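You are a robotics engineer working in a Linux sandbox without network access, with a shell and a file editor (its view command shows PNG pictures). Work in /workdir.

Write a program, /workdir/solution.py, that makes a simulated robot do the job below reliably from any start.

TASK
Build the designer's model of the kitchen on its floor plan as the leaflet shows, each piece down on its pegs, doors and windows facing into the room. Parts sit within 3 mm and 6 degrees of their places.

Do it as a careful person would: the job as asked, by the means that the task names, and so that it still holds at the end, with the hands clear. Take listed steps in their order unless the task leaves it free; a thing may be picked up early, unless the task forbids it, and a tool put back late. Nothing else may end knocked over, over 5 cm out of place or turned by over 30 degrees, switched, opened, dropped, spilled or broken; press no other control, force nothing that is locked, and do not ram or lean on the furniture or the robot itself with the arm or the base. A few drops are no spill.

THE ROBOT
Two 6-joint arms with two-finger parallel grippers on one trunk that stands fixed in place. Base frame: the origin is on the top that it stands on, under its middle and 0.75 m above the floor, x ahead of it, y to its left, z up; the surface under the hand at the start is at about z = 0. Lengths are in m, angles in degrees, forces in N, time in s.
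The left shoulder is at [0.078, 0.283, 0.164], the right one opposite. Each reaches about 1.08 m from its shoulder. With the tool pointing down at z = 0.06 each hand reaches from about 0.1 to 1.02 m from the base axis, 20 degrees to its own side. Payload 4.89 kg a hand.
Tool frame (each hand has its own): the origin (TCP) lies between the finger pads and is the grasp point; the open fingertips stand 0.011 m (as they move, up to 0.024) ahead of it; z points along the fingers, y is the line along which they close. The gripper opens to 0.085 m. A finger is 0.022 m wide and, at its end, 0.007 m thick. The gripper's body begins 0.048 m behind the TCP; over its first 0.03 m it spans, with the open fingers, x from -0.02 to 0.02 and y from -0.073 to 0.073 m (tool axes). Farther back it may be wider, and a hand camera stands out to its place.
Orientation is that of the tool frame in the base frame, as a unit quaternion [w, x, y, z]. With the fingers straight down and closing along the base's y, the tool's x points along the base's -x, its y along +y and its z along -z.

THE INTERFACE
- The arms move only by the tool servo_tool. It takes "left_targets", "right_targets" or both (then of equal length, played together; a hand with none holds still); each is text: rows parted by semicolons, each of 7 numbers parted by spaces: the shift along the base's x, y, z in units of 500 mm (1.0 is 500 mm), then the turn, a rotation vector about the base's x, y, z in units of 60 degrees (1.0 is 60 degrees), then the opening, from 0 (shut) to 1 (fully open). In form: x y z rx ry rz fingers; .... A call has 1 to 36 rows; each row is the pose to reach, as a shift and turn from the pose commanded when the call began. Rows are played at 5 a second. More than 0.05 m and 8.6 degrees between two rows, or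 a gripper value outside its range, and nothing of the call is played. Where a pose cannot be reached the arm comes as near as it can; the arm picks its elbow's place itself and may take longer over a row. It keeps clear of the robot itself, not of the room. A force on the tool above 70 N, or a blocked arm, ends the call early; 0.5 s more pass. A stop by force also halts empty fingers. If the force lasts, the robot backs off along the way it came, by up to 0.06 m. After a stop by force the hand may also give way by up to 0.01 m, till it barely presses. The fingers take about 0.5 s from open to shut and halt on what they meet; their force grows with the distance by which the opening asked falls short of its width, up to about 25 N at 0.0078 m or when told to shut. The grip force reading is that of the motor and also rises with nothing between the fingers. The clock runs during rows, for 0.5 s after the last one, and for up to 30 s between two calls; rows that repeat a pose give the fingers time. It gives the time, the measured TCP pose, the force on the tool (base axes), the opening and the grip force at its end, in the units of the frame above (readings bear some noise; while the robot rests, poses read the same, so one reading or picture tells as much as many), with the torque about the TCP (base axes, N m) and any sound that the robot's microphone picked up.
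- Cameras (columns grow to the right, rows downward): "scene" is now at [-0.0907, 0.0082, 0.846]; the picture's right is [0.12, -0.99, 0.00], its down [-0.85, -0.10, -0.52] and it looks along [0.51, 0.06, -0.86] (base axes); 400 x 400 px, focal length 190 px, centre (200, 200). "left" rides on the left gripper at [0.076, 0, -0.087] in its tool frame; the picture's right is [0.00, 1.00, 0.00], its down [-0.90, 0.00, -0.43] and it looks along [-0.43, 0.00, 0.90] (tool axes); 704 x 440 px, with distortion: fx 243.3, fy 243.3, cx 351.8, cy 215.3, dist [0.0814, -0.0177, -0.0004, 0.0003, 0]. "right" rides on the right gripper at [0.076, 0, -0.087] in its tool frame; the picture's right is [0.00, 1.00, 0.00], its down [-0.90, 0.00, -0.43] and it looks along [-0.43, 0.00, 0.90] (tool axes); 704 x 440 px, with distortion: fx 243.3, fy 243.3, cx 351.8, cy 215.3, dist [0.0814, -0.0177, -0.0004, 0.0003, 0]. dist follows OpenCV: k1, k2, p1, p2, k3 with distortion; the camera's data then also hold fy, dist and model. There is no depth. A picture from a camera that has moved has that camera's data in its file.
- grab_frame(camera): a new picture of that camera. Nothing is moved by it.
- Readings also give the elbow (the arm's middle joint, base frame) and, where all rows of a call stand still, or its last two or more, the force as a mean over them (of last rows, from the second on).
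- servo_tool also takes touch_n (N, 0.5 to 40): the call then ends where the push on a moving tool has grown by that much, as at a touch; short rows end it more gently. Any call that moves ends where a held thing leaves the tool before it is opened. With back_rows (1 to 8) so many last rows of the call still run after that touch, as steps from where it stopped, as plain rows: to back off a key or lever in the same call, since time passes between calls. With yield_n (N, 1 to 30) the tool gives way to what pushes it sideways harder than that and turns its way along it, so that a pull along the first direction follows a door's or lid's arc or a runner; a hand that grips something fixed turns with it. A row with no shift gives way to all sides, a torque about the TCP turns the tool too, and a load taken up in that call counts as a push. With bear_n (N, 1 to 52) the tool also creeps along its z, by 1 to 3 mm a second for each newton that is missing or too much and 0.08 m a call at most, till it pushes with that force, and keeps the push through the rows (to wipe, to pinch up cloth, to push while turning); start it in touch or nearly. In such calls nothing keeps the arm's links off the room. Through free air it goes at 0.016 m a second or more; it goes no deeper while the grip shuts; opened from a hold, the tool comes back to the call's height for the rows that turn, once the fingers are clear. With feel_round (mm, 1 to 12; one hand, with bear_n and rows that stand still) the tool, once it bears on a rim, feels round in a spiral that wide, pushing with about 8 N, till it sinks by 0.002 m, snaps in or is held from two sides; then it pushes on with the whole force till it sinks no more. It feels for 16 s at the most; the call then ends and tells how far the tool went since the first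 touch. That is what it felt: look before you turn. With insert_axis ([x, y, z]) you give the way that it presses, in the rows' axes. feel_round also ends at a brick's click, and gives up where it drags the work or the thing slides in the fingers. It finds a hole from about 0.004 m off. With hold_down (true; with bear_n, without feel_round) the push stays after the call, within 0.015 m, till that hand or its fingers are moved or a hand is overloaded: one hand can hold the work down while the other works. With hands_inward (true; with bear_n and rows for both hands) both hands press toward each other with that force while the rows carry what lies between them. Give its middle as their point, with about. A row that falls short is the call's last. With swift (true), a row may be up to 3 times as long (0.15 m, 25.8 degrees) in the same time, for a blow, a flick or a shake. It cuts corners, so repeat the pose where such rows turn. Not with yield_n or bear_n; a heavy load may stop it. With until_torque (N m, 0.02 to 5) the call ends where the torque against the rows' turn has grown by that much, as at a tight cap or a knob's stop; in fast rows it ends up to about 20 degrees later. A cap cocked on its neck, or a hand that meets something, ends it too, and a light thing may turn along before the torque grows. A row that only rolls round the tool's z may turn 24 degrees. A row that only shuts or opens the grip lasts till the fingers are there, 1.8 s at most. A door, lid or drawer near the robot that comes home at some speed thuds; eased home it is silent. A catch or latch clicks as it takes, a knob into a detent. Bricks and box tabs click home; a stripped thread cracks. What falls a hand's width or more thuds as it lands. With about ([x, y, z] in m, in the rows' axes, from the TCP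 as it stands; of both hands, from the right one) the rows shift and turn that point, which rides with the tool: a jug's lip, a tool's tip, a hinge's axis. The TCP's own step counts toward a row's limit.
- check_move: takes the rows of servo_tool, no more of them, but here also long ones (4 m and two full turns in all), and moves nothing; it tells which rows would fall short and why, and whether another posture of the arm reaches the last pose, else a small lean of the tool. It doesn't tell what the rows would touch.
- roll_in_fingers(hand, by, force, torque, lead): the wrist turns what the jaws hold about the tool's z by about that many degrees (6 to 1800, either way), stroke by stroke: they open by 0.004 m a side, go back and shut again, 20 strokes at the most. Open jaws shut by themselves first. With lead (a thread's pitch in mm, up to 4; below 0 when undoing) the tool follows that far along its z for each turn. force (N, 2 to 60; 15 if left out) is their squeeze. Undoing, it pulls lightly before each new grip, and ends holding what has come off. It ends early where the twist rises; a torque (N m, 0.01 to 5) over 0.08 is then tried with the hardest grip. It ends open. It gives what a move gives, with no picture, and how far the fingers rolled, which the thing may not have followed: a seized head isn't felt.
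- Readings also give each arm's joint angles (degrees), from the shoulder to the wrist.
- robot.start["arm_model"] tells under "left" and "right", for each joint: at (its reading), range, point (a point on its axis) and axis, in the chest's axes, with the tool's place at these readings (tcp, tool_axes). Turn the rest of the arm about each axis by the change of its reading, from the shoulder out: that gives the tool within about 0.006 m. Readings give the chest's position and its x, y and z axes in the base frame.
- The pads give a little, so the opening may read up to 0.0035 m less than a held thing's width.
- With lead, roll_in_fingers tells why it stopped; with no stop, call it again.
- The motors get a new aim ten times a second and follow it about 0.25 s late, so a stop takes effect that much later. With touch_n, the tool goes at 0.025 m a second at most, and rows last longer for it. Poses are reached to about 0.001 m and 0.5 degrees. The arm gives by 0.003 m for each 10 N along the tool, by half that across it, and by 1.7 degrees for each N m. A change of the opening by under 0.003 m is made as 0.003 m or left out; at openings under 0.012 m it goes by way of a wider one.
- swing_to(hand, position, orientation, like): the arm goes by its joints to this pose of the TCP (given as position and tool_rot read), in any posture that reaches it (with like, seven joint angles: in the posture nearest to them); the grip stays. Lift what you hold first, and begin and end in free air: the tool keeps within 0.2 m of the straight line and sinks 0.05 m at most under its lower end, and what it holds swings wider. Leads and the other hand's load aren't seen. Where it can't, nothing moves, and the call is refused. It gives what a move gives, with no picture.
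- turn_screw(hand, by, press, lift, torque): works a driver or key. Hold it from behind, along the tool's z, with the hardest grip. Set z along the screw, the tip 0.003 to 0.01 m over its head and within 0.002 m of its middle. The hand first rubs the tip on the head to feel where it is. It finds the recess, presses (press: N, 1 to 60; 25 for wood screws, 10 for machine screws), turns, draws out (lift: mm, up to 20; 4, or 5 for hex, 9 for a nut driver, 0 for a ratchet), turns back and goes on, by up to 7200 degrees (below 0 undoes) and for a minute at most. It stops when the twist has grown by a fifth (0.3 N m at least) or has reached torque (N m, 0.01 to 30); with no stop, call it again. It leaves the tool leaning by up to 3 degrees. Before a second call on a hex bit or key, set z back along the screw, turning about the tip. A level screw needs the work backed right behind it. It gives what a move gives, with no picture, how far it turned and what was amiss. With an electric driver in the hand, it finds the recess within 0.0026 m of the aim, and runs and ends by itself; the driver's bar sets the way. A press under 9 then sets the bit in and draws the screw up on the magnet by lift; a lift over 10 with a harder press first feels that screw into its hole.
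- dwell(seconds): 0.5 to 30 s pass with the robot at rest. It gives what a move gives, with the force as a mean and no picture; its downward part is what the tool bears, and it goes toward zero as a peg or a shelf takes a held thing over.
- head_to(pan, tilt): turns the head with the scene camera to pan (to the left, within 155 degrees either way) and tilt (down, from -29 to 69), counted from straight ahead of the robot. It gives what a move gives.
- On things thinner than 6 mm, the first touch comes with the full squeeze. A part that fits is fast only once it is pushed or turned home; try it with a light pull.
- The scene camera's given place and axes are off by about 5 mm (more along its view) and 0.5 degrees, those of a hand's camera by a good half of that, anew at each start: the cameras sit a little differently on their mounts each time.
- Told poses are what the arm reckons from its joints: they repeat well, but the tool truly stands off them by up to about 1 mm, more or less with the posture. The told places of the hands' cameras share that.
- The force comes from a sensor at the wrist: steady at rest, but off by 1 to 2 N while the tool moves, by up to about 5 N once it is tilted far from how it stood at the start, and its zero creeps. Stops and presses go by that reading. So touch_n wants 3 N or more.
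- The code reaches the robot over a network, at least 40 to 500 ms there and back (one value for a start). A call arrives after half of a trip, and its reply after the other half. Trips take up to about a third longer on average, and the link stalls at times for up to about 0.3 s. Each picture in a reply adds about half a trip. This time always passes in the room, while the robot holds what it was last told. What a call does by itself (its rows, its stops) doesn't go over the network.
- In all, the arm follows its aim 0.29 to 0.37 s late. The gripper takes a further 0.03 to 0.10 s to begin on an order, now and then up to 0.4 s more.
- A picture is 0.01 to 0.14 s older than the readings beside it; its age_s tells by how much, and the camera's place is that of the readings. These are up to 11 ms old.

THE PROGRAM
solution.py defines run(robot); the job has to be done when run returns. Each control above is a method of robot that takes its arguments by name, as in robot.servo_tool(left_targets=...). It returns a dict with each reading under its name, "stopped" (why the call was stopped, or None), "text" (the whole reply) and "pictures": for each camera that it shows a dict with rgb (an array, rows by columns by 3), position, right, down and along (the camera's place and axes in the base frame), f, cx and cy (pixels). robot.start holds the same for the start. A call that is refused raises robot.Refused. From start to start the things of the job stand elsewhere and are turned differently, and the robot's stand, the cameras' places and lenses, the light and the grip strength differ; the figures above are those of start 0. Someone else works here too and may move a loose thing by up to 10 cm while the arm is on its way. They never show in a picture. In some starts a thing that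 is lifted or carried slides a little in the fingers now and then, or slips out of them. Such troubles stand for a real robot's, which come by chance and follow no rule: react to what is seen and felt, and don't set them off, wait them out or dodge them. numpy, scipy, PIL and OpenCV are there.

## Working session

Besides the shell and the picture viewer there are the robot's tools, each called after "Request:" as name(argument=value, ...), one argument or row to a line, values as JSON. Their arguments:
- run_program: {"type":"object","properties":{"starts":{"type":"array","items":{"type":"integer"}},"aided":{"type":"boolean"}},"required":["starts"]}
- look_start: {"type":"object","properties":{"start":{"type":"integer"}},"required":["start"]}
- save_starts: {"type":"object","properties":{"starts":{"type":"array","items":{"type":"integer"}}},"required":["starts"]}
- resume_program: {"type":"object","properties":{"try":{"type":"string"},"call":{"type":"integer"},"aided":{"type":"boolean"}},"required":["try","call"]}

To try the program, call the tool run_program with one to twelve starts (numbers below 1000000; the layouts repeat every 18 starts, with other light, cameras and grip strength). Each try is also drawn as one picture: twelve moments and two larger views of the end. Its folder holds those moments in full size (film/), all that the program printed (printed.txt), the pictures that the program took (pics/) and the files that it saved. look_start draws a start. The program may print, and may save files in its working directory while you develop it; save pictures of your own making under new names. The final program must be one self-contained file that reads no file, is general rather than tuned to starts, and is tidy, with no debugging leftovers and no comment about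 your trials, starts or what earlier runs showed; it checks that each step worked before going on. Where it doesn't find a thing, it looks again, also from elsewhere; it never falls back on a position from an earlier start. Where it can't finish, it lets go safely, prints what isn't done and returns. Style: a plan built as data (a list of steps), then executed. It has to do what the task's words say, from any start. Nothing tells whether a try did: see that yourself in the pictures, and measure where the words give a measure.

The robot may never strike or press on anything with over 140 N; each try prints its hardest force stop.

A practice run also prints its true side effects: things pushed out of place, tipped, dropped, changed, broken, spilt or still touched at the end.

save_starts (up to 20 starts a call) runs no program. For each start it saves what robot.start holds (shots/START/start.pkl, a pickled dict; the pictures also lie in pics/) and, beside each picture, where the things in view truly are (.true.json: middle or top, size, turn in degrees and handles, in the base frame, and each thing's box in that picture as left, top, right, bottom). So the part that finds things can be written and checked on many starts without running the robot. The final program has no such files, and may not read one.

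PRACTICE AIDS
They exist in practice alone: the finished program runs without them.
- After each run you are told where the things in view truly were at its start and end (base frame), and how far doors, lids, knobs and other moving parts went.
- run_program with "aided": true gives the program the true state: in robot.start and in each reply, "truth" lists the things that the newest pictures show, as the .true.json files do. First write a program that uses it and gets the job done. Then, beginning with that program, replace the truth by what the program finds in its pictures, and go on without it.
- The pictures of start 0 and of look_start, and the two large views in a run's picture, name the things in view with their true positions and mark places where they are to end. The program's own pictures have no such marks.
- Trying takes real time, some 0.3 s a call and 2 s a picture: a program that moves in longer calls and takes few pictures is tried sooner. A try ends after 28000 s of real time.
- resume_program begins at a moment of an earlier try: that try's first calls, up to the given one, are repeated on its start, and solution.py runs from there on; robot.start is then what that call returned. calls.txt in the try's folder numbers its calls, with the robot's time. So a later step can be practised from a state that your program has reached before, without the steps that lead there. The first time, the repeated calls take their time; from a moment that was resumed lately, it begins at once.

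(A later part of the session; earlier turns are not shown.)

```bash
cd /workdir/dev && cat m_move.py m_arm.py
```

```text
# ----------------------------------------------------------------------------
# Getting about with two arms
# ----------------------------------------------------------------------------

CARRY_PACE = 0.6


class Mover:
    def __init__(self, robot):
        self.robot, self.site = robot, None
        self.arms = right, left = Arm(robot, "right"), Arm(robot, "left")
        right.other, left.other = left, right

    def room(self, arm, other_tool=None):
        """An arm's room, with the other arm at a pose or as it stands; its links may stay as near to things as they are."""
        things = self.site.things() + arm.other.cargo.at(arm.other.tool if other_tool is None else other_tool)
        links = arm.posture(arm.aim).moving
        gaps = (things.distances(links.middles) - links.radii).min(1, keepdims=True)
        return Room(arm, things.grown(np.minimum(gaps - LINK_GAP - 0.5 * MM, 0)), other_tool, arm.cargo,
                    arm.width if arm.load else None)

    def way(self, arm, goal):
        """A low way for a load, or one above all pieces for an empty hand; or None."""
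        return self.room(arm).way(arm.aim, goal, 0 if arm.load else SAFE_HEIGHT)

    def go(self, arm, goal):
        if np.allclose(arm.aim[:3, 3], goal[:3, 3], atol=MM) and np.allclose(arm.aim, goal, atol=0.01):
            return
        way = self.way(arm, goal)
        if way is None:
            raise Trouble(f"the {arm.side} arm finds no way")
        try:
            for corner in way:
                arm.move(corner, CARRY_PACE if arm.load else 1)
        except Trouble:
            arm.barred += [] if arm.load else [goal]
            raise

    def rise(self, arm):
        """Go straight up till the hand and its load are clear of all things."""
        end = self.room(arm).above(arm.aim)
        if end[2, 3] > arm.aim[2, 3]:
            arm.move(end, 0.2 if arm.load else 0.4)

    def waiting_pose(self, arm, park):
        """Where an arm can wait while the other one goes to a park: where it is, or at a park of its own; or None."""
        other = arm.other
        if np.allclose(other.aim, park, atol=0.01) or self.way(other, park) is not None:
            return arm.aim
        return next((own for own in arm.parks if not arm.load and self.way(arm, own) is not None
                     and self.room(other, own).way(other.aim, park, SAFE_HEIGHT) is not None), None)

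    def make_way(self, arm, park):
        """Send the other arm to a park; this one draws back first if it is in the way."""
        waiting = self.waiting_pose(arm, park)
        if waiting is None:
            raise Trouble(f"the {arm.other.side} arm can't make way")
        self.go(arm, waiting)
        self.go(arm.other, park)

    def gets_to(self, arm, goal, park):
        """Whether the other arm can go to a park, and this one's empty hand then to a goal."""
        waiting = self.waiting_pose(arm, park)
        return waiting is not None and self.room(arm, park).way(waiting, goal, SAFE_HEIGHT) is not None

    def parks(self, arm):
        """The parks that the other arm can go to."""
        return (park for park in arm.other.parks if self.waiting_pose(arm, park) is not None)


# ----------------------------------------------------------------------------
# An arm: its moves and its camera
# ----------------------------------------------------------------------------

ROW_SHIFT, ROW_TURN, MOST_ROWS, ROWS_A_SECOND = 0.045, 8.0, 36, 5
TOUCH = 5.0
PARKS = ((0.44, 0.42, 0.32), (0.46, 0.3, 0.38), (0.34, 0.64, 0.3), (0.44, 0.2, 0.43))


class Trouble(Exception):
    """A step went wrong in a way that a fresh look may mend."""


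class Arm:
    def __init__(self, robot, side):
        self.robot, self.side, self.reading = robot, side, robot.start
        self.shoulder = np.add(robot.start["chest position"], robot.start["arm_model"][side]["point"][0])
        self.inward = -np.sign(self.shoulder[1])
        self.aim, self.opening = self.tool, FULL_OPENING
        self.mount = np.zeros(6)
        self.parks = [tool_pose((x, -self.inward * y, z), 0) for x, y, z in PARKS]
        self.other = self.load = None
        self.barred = []         # the poses that it has failed to get to

    @property
    def tool(self):
        w, x, y, z = self.reading[f"{self.side}_tool_rot"]
        return pose(self.reading[f"{self.side}_position"], Rotation.from_quat([x, y, z, w]).as_matrix())

    @property
    def width(self):
        return self.reading[f"{self.side}_width"]

    @property
    def force(self):
        return np.array(self.reading[f"{self.side}_contact_force"])

    @property
    def cargo(self):
        """The solid of what the hand holds, in the tool's frame."""
        return self.load.piece.kind.solid.at(self.load.hold) if self.load else Boxes()

    @property
    def dropped(self):
        """Whether the fingers have lost their load."""
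        return self.load is not None and self.width < self.load.transfer.grip.width / 2

    def posture(self, tool):
        return posture_for(self.shoulder, tool)

    def body(self, tool=None):
        """The hand and the links at a tool pose, or as they stand now."""
        tool = self.tool if tool is None else tool
        return hand_at(tool, self.width), self.posture(tool).links

    def yaw_and_lean(self, tool):
        """A tool pose as tool_pose takes it, with the yaw counted as the wrist winds."""
        axis = np.cross(-Z, tool[:3, 2])
        lean = unit(axis) * np.degrees(np.arctan2(np.linalg.norm(axis), -tool[2, 2]))
        posture = self.posture(tool)
        about = posture.heading + posture.twist
        return about + wrap(yaw_of(turn(-lean) @ tool[:3, :3] @ DOWN) - about), lean

    def between(self, start, end, shift, angle, eased=False):
        """The poses from start to end in steps of at most that shift and angle."""
        (yaw, lean), (end_yaw, end_lean) = self.yaw_and_lean(start), self.yaw_and_lean(end)
        way = end[:3, 3] - start[:3, 3]
        swing = abs(end_yaw - yaw) + np.linalg.norm(end_lean - lean)
        count = int(np.ceil(max(np.linalg.norm(way) / shift, swing / angle, 1)))
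        paces = np.r_[0.35, 0.7, np.ones(max(count - 2, 0)), 0.7, 0.35] if eased and count > 1 else np.ones(count)
        return [tool_pose(start[:3, 3] + part * way, yaw + part * (end_yaw - yaw), lean + part * (end_lean - lean))
                for part in np.cumsum(paces) / paces.sum()]

    def targets(self, poses):
        rows = [np.r_[(row[:3, 3] - self.aim[:3, 3]) / 0.5, rotvec_of(row @ inv(self.aim)) / 60,
                      self.opening / FULL_OPENING] for row in poses]
        return {f"{self.side}_targets": "; ".join(" ".join(f"{value:.6f}" for value in row) for row in rows)}

    def falls_short(self, end):
        """Whether the robot says that it can't go straight to a pose."""
        poses = self.between(self.aim, end, ROW_SHIFT / 2, ROW_TURN)
        return "fall short" in self.robot.check_move(**self.targets(poses))["text"]

    def play(self, poses, **options):
        """Play poses as rows; returns why the robot stopped short, or None."""
        while poses:
            turns = [np.linalg.norm(rotvec_of(b @ inv(a))) for a, b in zip([self.aim] + poses, poses)]
            count = min(MOST_ROWS, np.searchsorted(np.cumsum(turns), 170))
            self.reading = self.robot.servo_tool(**self.targets(poses[:count]), **options)
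            self.aim, poses = self.tool if self.reading["stopped"] else poses[count - 1], poses[count:]
            if self.dropped:
                raise Trouble(f"the {self.load.piece.kind.name} has left the fingers")
            if self.reading["stopped"]:
                return self.reading["stopped"]
        return None

    def move(self, end, pace=1.0, **options):
        """Go straight to a pose through free air.

        The rows count from the commanded pose, which is never told: aim follows it, and is drawn
        toward the readings so that their steady offset drops out but not their scatter.
        """
        for _ in range(2):
            poses = self.between(self.aim, end, pace * ROW_SHIFT, pace * ROW_TURN, eased=True)
            stopped = self.play(poses + [end], **options)
            if stopped:
                raise Trouble(f"the {self.side} arm was {stopped}")
            miss = inv(end) @ self.tool
            if np.linalg.norm(miss[:3, 3]) < 2 * MM and np.linalg.norm(rotvec_of(miss)) < 1:
                self.aim = nudged(end, 0.35 * np.r_[miss[:3, 3], rotvec_of(miss)])
                return
            self.aim = self.tool
            if np.linalg.norm(self.force) > 2 * TOUCH:
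                break
        raise Trouble(f"the {self.side} arm fell short")

    def creep(self, end, speed):
        """Go straight to a pose at a speed in m/s, and stop at a touch."""
        self.move(end, speed / ROWS_A_SECOND / ROW_SHIFT, touch_n=TOUCH)

    def line_up(self, end, pace):
        """Go over a pose without changing height."""
        self.move(shifted(end, (self.aim[2, 3] - end[2, 3]) * Z), pace)

    def set_opening(self, opening):
        self.opening = np.clip(opening, 0, FULL_OPENING)
        self.play([self.aim] * 2)

    def look(self):
        picture = self.robot.grab_frame(camera=self.side)["pictures"][self.side]
        hand, links = self.body()
        return View(picture, self.mount, [hand[:-2].grown(MM), links, *self.other.body()])
```

```bash
cd /workdir/dev && cat x_log.py show.sh rp.py
```

```text
# ---- development log (not part of the final program) ----
import pickle, time, traceback
LOG, STATE = [], dict(pics=0, t=0.0, truth=None, b=None, step=None)
def say(*a): print('%5.0f' % STATE['t'], *a, flush=True)
def r1(v, k=1): return str(np.round(np.asarray(v, float), k).tolist()).replace(' ', '')
def slim(a): return {k: v for k, v in a.reading.items() if k not in ('pictures', 'text', 'truth', 'arm_model')}
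def snap(b):
    s = b.site
    return dict(pic=STATE['pics'], t=STATE['t'], floor=s.floor, leaflet=vars(s.leaflet), racks=vars(s.bare_racks), built=[PLAN.index(st) for st in s.built],
        step=STATE['step'] and PLAN.index(STATE['step']), loose=[{**vars(p), 'kind': p.kind.name} for p in s.loose], lost=[{**vars(p), 'kind': p.kind.name} for p in s.lost],
        views=[v.number for v in s.views],
        arms={a.side: dict(reading=slim(a), aim=a.aim, mount=a.mount, opening=a.opening,
            load=a.load and dict(name=a.load.piece.kind.name, hold=a.load.hold, grip=vars(a.load.transfer.grip), goal=a.load.transfer.goal, release=a.load.transfer.release)) for a in b.arms})
class Spy:
    def __init__(s, robot): s._r = robot; s.start = robot.start; s.Refused = robot.Refused
    def __getattr__(s, name):
        f = getattr(s._r, name)
        def g(**k):
            r = f(**k); STATE['t'] = r.get('time', STATE['t'])
            if name == 'grab_frame':
                STATE['pics'] += 1; STATE['truth'] = r.get('truth')
                LOG.append(('pic', k['camera'], r.get('truth'), {a.side: (slim(a), a.mount) for a in STATE['b'].arms}))
            if STATE['t'] > 5000: raise SystemError('too long')
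            if r.get('stopped'): say('STOPPED', r['stopped'][:120])
            t = r.get('text', '')
            for w in ('thud', 'click', 'crack', 'sound'):
                if w in t: say('SOUND', t[max(0, t.index(w) - 40):t.index(w) + 60].replace('\n', ' ')); break
            return r
        return g
def wrap_method(cls, name, before=None, after=None, log=True):
    f = getattr(cls, name)
    def g(self, *a, **k):
        b = STATE['b']
        if log and b and b.site is not None: LOG.append((name, snap(b), [getattr(x, 'side', None) or getattr(getattr(x, 'kind', None), 'name', None) or getattr(x, 'number', None) or (x if isinstance(x, (bool, np.bool_, np.ndarray)) else None) for x in a]))
        if before: before(self, *a, **k)
        r = f(self, *a, **k)
        if after: after(self, r, *a, **k)
        return r
    setattr(cls, name, g)
_fit_pose = fit_pose
FITS = []
def fit_pose(*a, **k):
    r = _fit_pose(*a, **k); FITS.append(r); del FITS[:-60]; return r
_calibrate = calibrate
def calibrate(*a):
    r = _calibrate(*a); say('calibrate %.2f' % r[2], r1(r[1][:3] / MM), r1(r[1][3:], 2)); return r
def fs(f): return '%.2f/%.2f/%d' % (f.share, f.even_share, f.count)
def true_of(kind, near):
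    tt = [t for t in STATE['truth'] or [] if t['name'].endswith(kind.name)]
    return min(tt, key=lambda t: np.linalg.norm(t['centre'][:2] - near[:2])) if tt else None
def terr(kind, frame):
    c = apply(frame, (kind.solid.corners().reshape(-1, 3).max(0) + kind.solid.corners().reshape(-1, 3).min(0)) / 2); t = true_of(kind, c)
    return t and r1((t['centre'] - c) / MM) + ' %.0f' % wrap(t['yaw'] - yaw_of(frame))
def _looked(a, v): v.number = STATE['pics'] - 1
def _pick(b, p, t):
    g = t.grip
    say('PICK', p.kind.name, t.arm.side, r1(p.middle, 2), 'w%.0f o%.0f' % (g.width / MM, t.opening / MM), 'contact', r1(g.contact / MM, 0), 'lean %.0f' % np.linalg.norm(t.arm.yaw_and_lean(t.tool_at(p))[1]), 'merit %.2f' % g.merit(p.kind, (p.pose, t.goal)))
def _approached(b, r, p, t): say('  over %.2f' % p.share, 'true-est', terr(p.kind, p.pose))
def _picked(b, r, p, t):
    a = t.arm; LOG.append(('lifted', snap(b), [a.side]))
def slid_by(a, hold):
    g = a.load.transfer.grip; sl = pose(-g.contact) @ g.tool @ hold @ pose(g.contact)
    return r1(sl[:3, 3] / MM) + r1(rotvec_of(sl))
def off(frame, place):
    d = inv(place) @ frame
    return r1(d[:3, 3] / MM) + r1(rotvec_of(d @ flat_pose(0, 0, 0, -30 * round(yaw_of(d) / 30))))
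def _sight(b, *a): FITS.clear()
def _sighted(b, seen, a, w, e=None):
    fit = [f for f in FITS if f.pose is seen][0]
    k = a.load.piece.kind; n = 2 if w else 1
    sd = max(np.sqrt(np.linalg.eigvalsh((J @ fit.covariance @ J.T)[:2, :2]).max()) for h in k.hole_points for J in [np.c_[np.eye(3), np.radians(np.cross(np.eye(3), h - a.load.transfer.grip.contact)).T]])
    say('  sight' + '+' * bool(e) + '*' * bool(w), ' '.join('%.2f' % f.share for f in FITS[:n]), fs(FITS[n]), *(['SLID', fs(fit)] if fit is not FITS[n] else []), 'at', off(fit.pose, b.site.floor @ STATE['step'].pose),
        'slid', slid_by(a, a.load.hold), 'sd%.1f' % (sd / MM), 'true', terr(k, a.tool @ inv(a.load.transfer.grip.tool)))
def _push(b, a, home): STATE['f'] = a.force; STATE['pushing'] = []
def _played(a, r, *x, **k):
    if STATE.get('pushing') is not None: STATE['pushing'].append(r1(a.force - STATE['f']) + ' %.1f' % ((a.tool[2, 3] - a.aim[2, 3]) / MM))
def _pushed(b, r, a, home): say('  push', r, *STATE['pushing']); STATE['pushing'] = None
def _stands(b, *a): STATE['n'] = STATE['pics']
def _stood(b, r, st, v):
    f = FITS[-1]; say('  stands', st.kind.name, r, fs(f), off(f.pose, b.site.floor @ st.pose), 'looks', STATE['pics'] - STATE['n'], 'true', terr(st.kind, b.site.floor @ st.pose))
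def _surveyed(b, r): say('survey', r1(b.site.floor[:2, 3], 3), r1(yaw_of(b.site.floor)), 'missing', [k.name for k in b.site.missing()], [(p.kind.name[:5], int(p.share * 100)) for p in b.site.loose if not p.sure])
def _detected(s, r, span, lying):
    if lying: say('detect', r1(span, 2), 'missing', [k.name for k in s.missing()], [(p.kind.name[:5], int(p.share * 100), r1(p.middle, 3), r1(p.up, 0)) for p in s.loose[-2:] + s.doubtful[:2]])
def _examine(b, p): STATE['was'] = p.share
def _examined(b, r, p): say('examine', p.kind.name, p.sure, '%.2f -> %.2f' % (STATE['was'], p.share), r1(p.middle, 2), 'true-est', terr(p.kind, p.pose))
def _face(b, p): STATE['n'] = STATE['pics']
def _faced(b, r, p):
    if STATE['pics'] > STATE['n']: say('face', p.kind.name, p.faced, 'looks', STATE['pics'] - STATE['n'])
wrap_method(Arm, 'look', None, _looked, False)
wrap_method(Arm, 'play', None, _played, False)
wrap_method(Site, 'detect', None, _detected)
wrap_method(Site, 'note')
wrap_method(Builder, 'approach', None, _approached)
wrap_method(Builder, 'pick', _pick, _picked)
wrap_method(Builder, 'plan')
wrap_method(Builder, 'sight_load', _sight, _sighted)
wrap_method(Builder, 'push', _push, _pushed)
wrap_method(Builder, 'stands', _stands, _stood)
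wrap_method(Builder, 'survey', lambda b: STATE.update(b=b), _surveyed)
wrap_method(Builder, 'examine', _examine, _examined)
wrap_method(Builder, 'face', _face, _faced)
wrap_method(Builder, 'mend')
wrap_method(Builder, 'set_down', lambda b, a, g: say('  set down', r1(g[:3, 3], 2)))
wrap_method(Builder, 'watch', None, lambda b, r, a, g, e: r or say('  watch', r))
_carry_out = Builder.carry_out
def carry_out(b, st):
    STATE['step'] = st
    under = [s for s in PLAN if s.kind.pegs and s.at[2] + s.kind.size[2] == st.at[2] and abs(s.at[0] - st.at[0]) < 60 and abs(s.at[1] - st.at[1]) < 60]
    if st in STATE.setdefault('failed', []) or any(s not in b.site.built for s in under): return
    try: _carry_out(b, st)
    except GivingUp as e:
        say('FAILED', e); STATE['failed'].append(st)
        if b.holder or len(STATE['failed']) > 1: raise
    pickle.dump(LOG, open('log.pkl', 'wb'))
Builder.carry_out = carry_out
_run = run
def run(robot):
    t0 = time.process_time()
    try:
        _run(Spy(robot))
    except Exception:
        print(traceback.format_exc())
    finally:
        pickle.dump(LOG, open('log.pkl', 'wb')); say('end cpu', round(time.process_time() - t0), 'pics', STATE['pics'])
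#!/bin/bash
# usage: show.sh run_dir [from_time] [lines]: printed.txt without repeats
awk -v T=${2:-0} '{ if ($1+0>0) t=$1+0; if (t>=T && $0!=p) print substr($0,1,200); p=$0 }' /workdir/runs/$1/printed.txt | head -${3:-100}
from dv import *
import util
KD={st.kind.name:st.kind for st in PLAN}
def r1(v,k=1): return np.round(np.asarray(v,float),k).tolist()
FIXED=pickle.load(open('/workdir/dev/mounts.pkl','rb'))
class Run:
    def __init__(s,name):
        s.dir=glob.glob(f'/workdir/runs/{name}')[0]; s.log=pickle.load(open(s.dir+'/log.pkl','rb'))
        s.files=sorted([f for f in glob.glob(s.dir+'/pics/*.png') if not os.path.basename(f).startswith('000')],key=lambda f:int(os.path.basename(f).split('_')[0]))
        s.pics=[e for e in s.log if e[0]=='pic']; s.start=pickle.load(open('/workdir/shots/0/start.pkl','rb')); s.next=0
    class Refused(Exception): pass
    def grab_frame(s,camera):
        f=s.files[s.next]; assert camera in f,(f,camera); s.next+=1; return dict(pictures={camera:util.load(f)})
    def events(s,*names): return [e for e in s.log if e[0] in names]
    def view(s,i,mounts=None):
        _,cam,truth,arms=s.pics[i]; b=Builder(s); keep=s.next; s.next=i
        for a in b.arms: a.reading,a.mount=arms[a.side]; a.mount=s.mounts()[a.side] if mounts is None else mounts[a.side]
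        v=[a for a in b.arms if a.side==cam][0].look(); v.number=i; v.side=cam; v.tool=tool_of(arms[cam][0],cam); s.next=keep
        return v
    def mounts(s): return FIXED.get(os.path.basename(s.dir)) or {k:v[1] for k,v in s.pics[-1][3].items()}
    def truth(s,i): return s.pics[i][2]
    def at(s,t,*names): return min(s.events(*names),key=lambda e:abs(e[1]['t']-t))
    def restore(s,e,views=True):
        d=e[1]; b=Builder(s); s.next=d['pic']; site=b.site=Site(d['floor'],np.eye(4),[s.view(i) for i in d['views']] if views else [])
        site.leaflet=Boxes(**d['leaflet']); site.bare_racks=Boxes(**d['racks']); site.built=tuple(PLAN[i] for i in d['built'])
        def mk(p): return Piece(**{k:(KD[v] if k=='kind' else v) for k,v in p.items() if k in Piece.__dataclass_fields__})
        site.loose=[mk(p) for p in d['loose']]; site.lost=[mk(p) for p in d['lost']]
        for a in b.arms:
            x=d['arms'][a.side]; a.reading,a.aim,a.mount,a.opening=x['reading'],x['aim'],x['mount'],x['opening']
            if x['load']:
                l=x['load']; a.load=Load(Piece(KD[l['name']],np.eye(4)),Transfer(a,Grip(**l['grip']),np.eye(4),l['goal'],0,l['release'],None),l['hold'])
        b.by={a.side:a for a in b.arms}; b.step=d['step'] is not None and PLAN[d['step']]
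        return b
def overlay(v,items,centre,half=90,sc=4,g=1.0):
    c=np.clip(v.project(centre[None])[0].astype(int),half,np.array(v.rgb.shape[1::-1])-half); x0,y0=c-half
    im=cv2.resize(gam(v.rgb[y0:y0+2*half,x0:x0+2*half].clip(0,255),g),None,fx=sc,fy=sc,interpolation=cv2.INTER_CUBIC)
    for pts,col in items:
        for p in v.project(pts):
            q=np.round((p-[x0,y0]+0.5)*sc-0.5).astype(int)
            if 0<=q[0]<im.shape[1] and 0<=q[1]<im.shape[0]: im[q[1]:q[1]+2,q[0]:q[0]+2]=col
    return im
def seen_pts(outline,v,frame,others): return apply(frame,outline.points[outline.seen(v,frame,others)])
```

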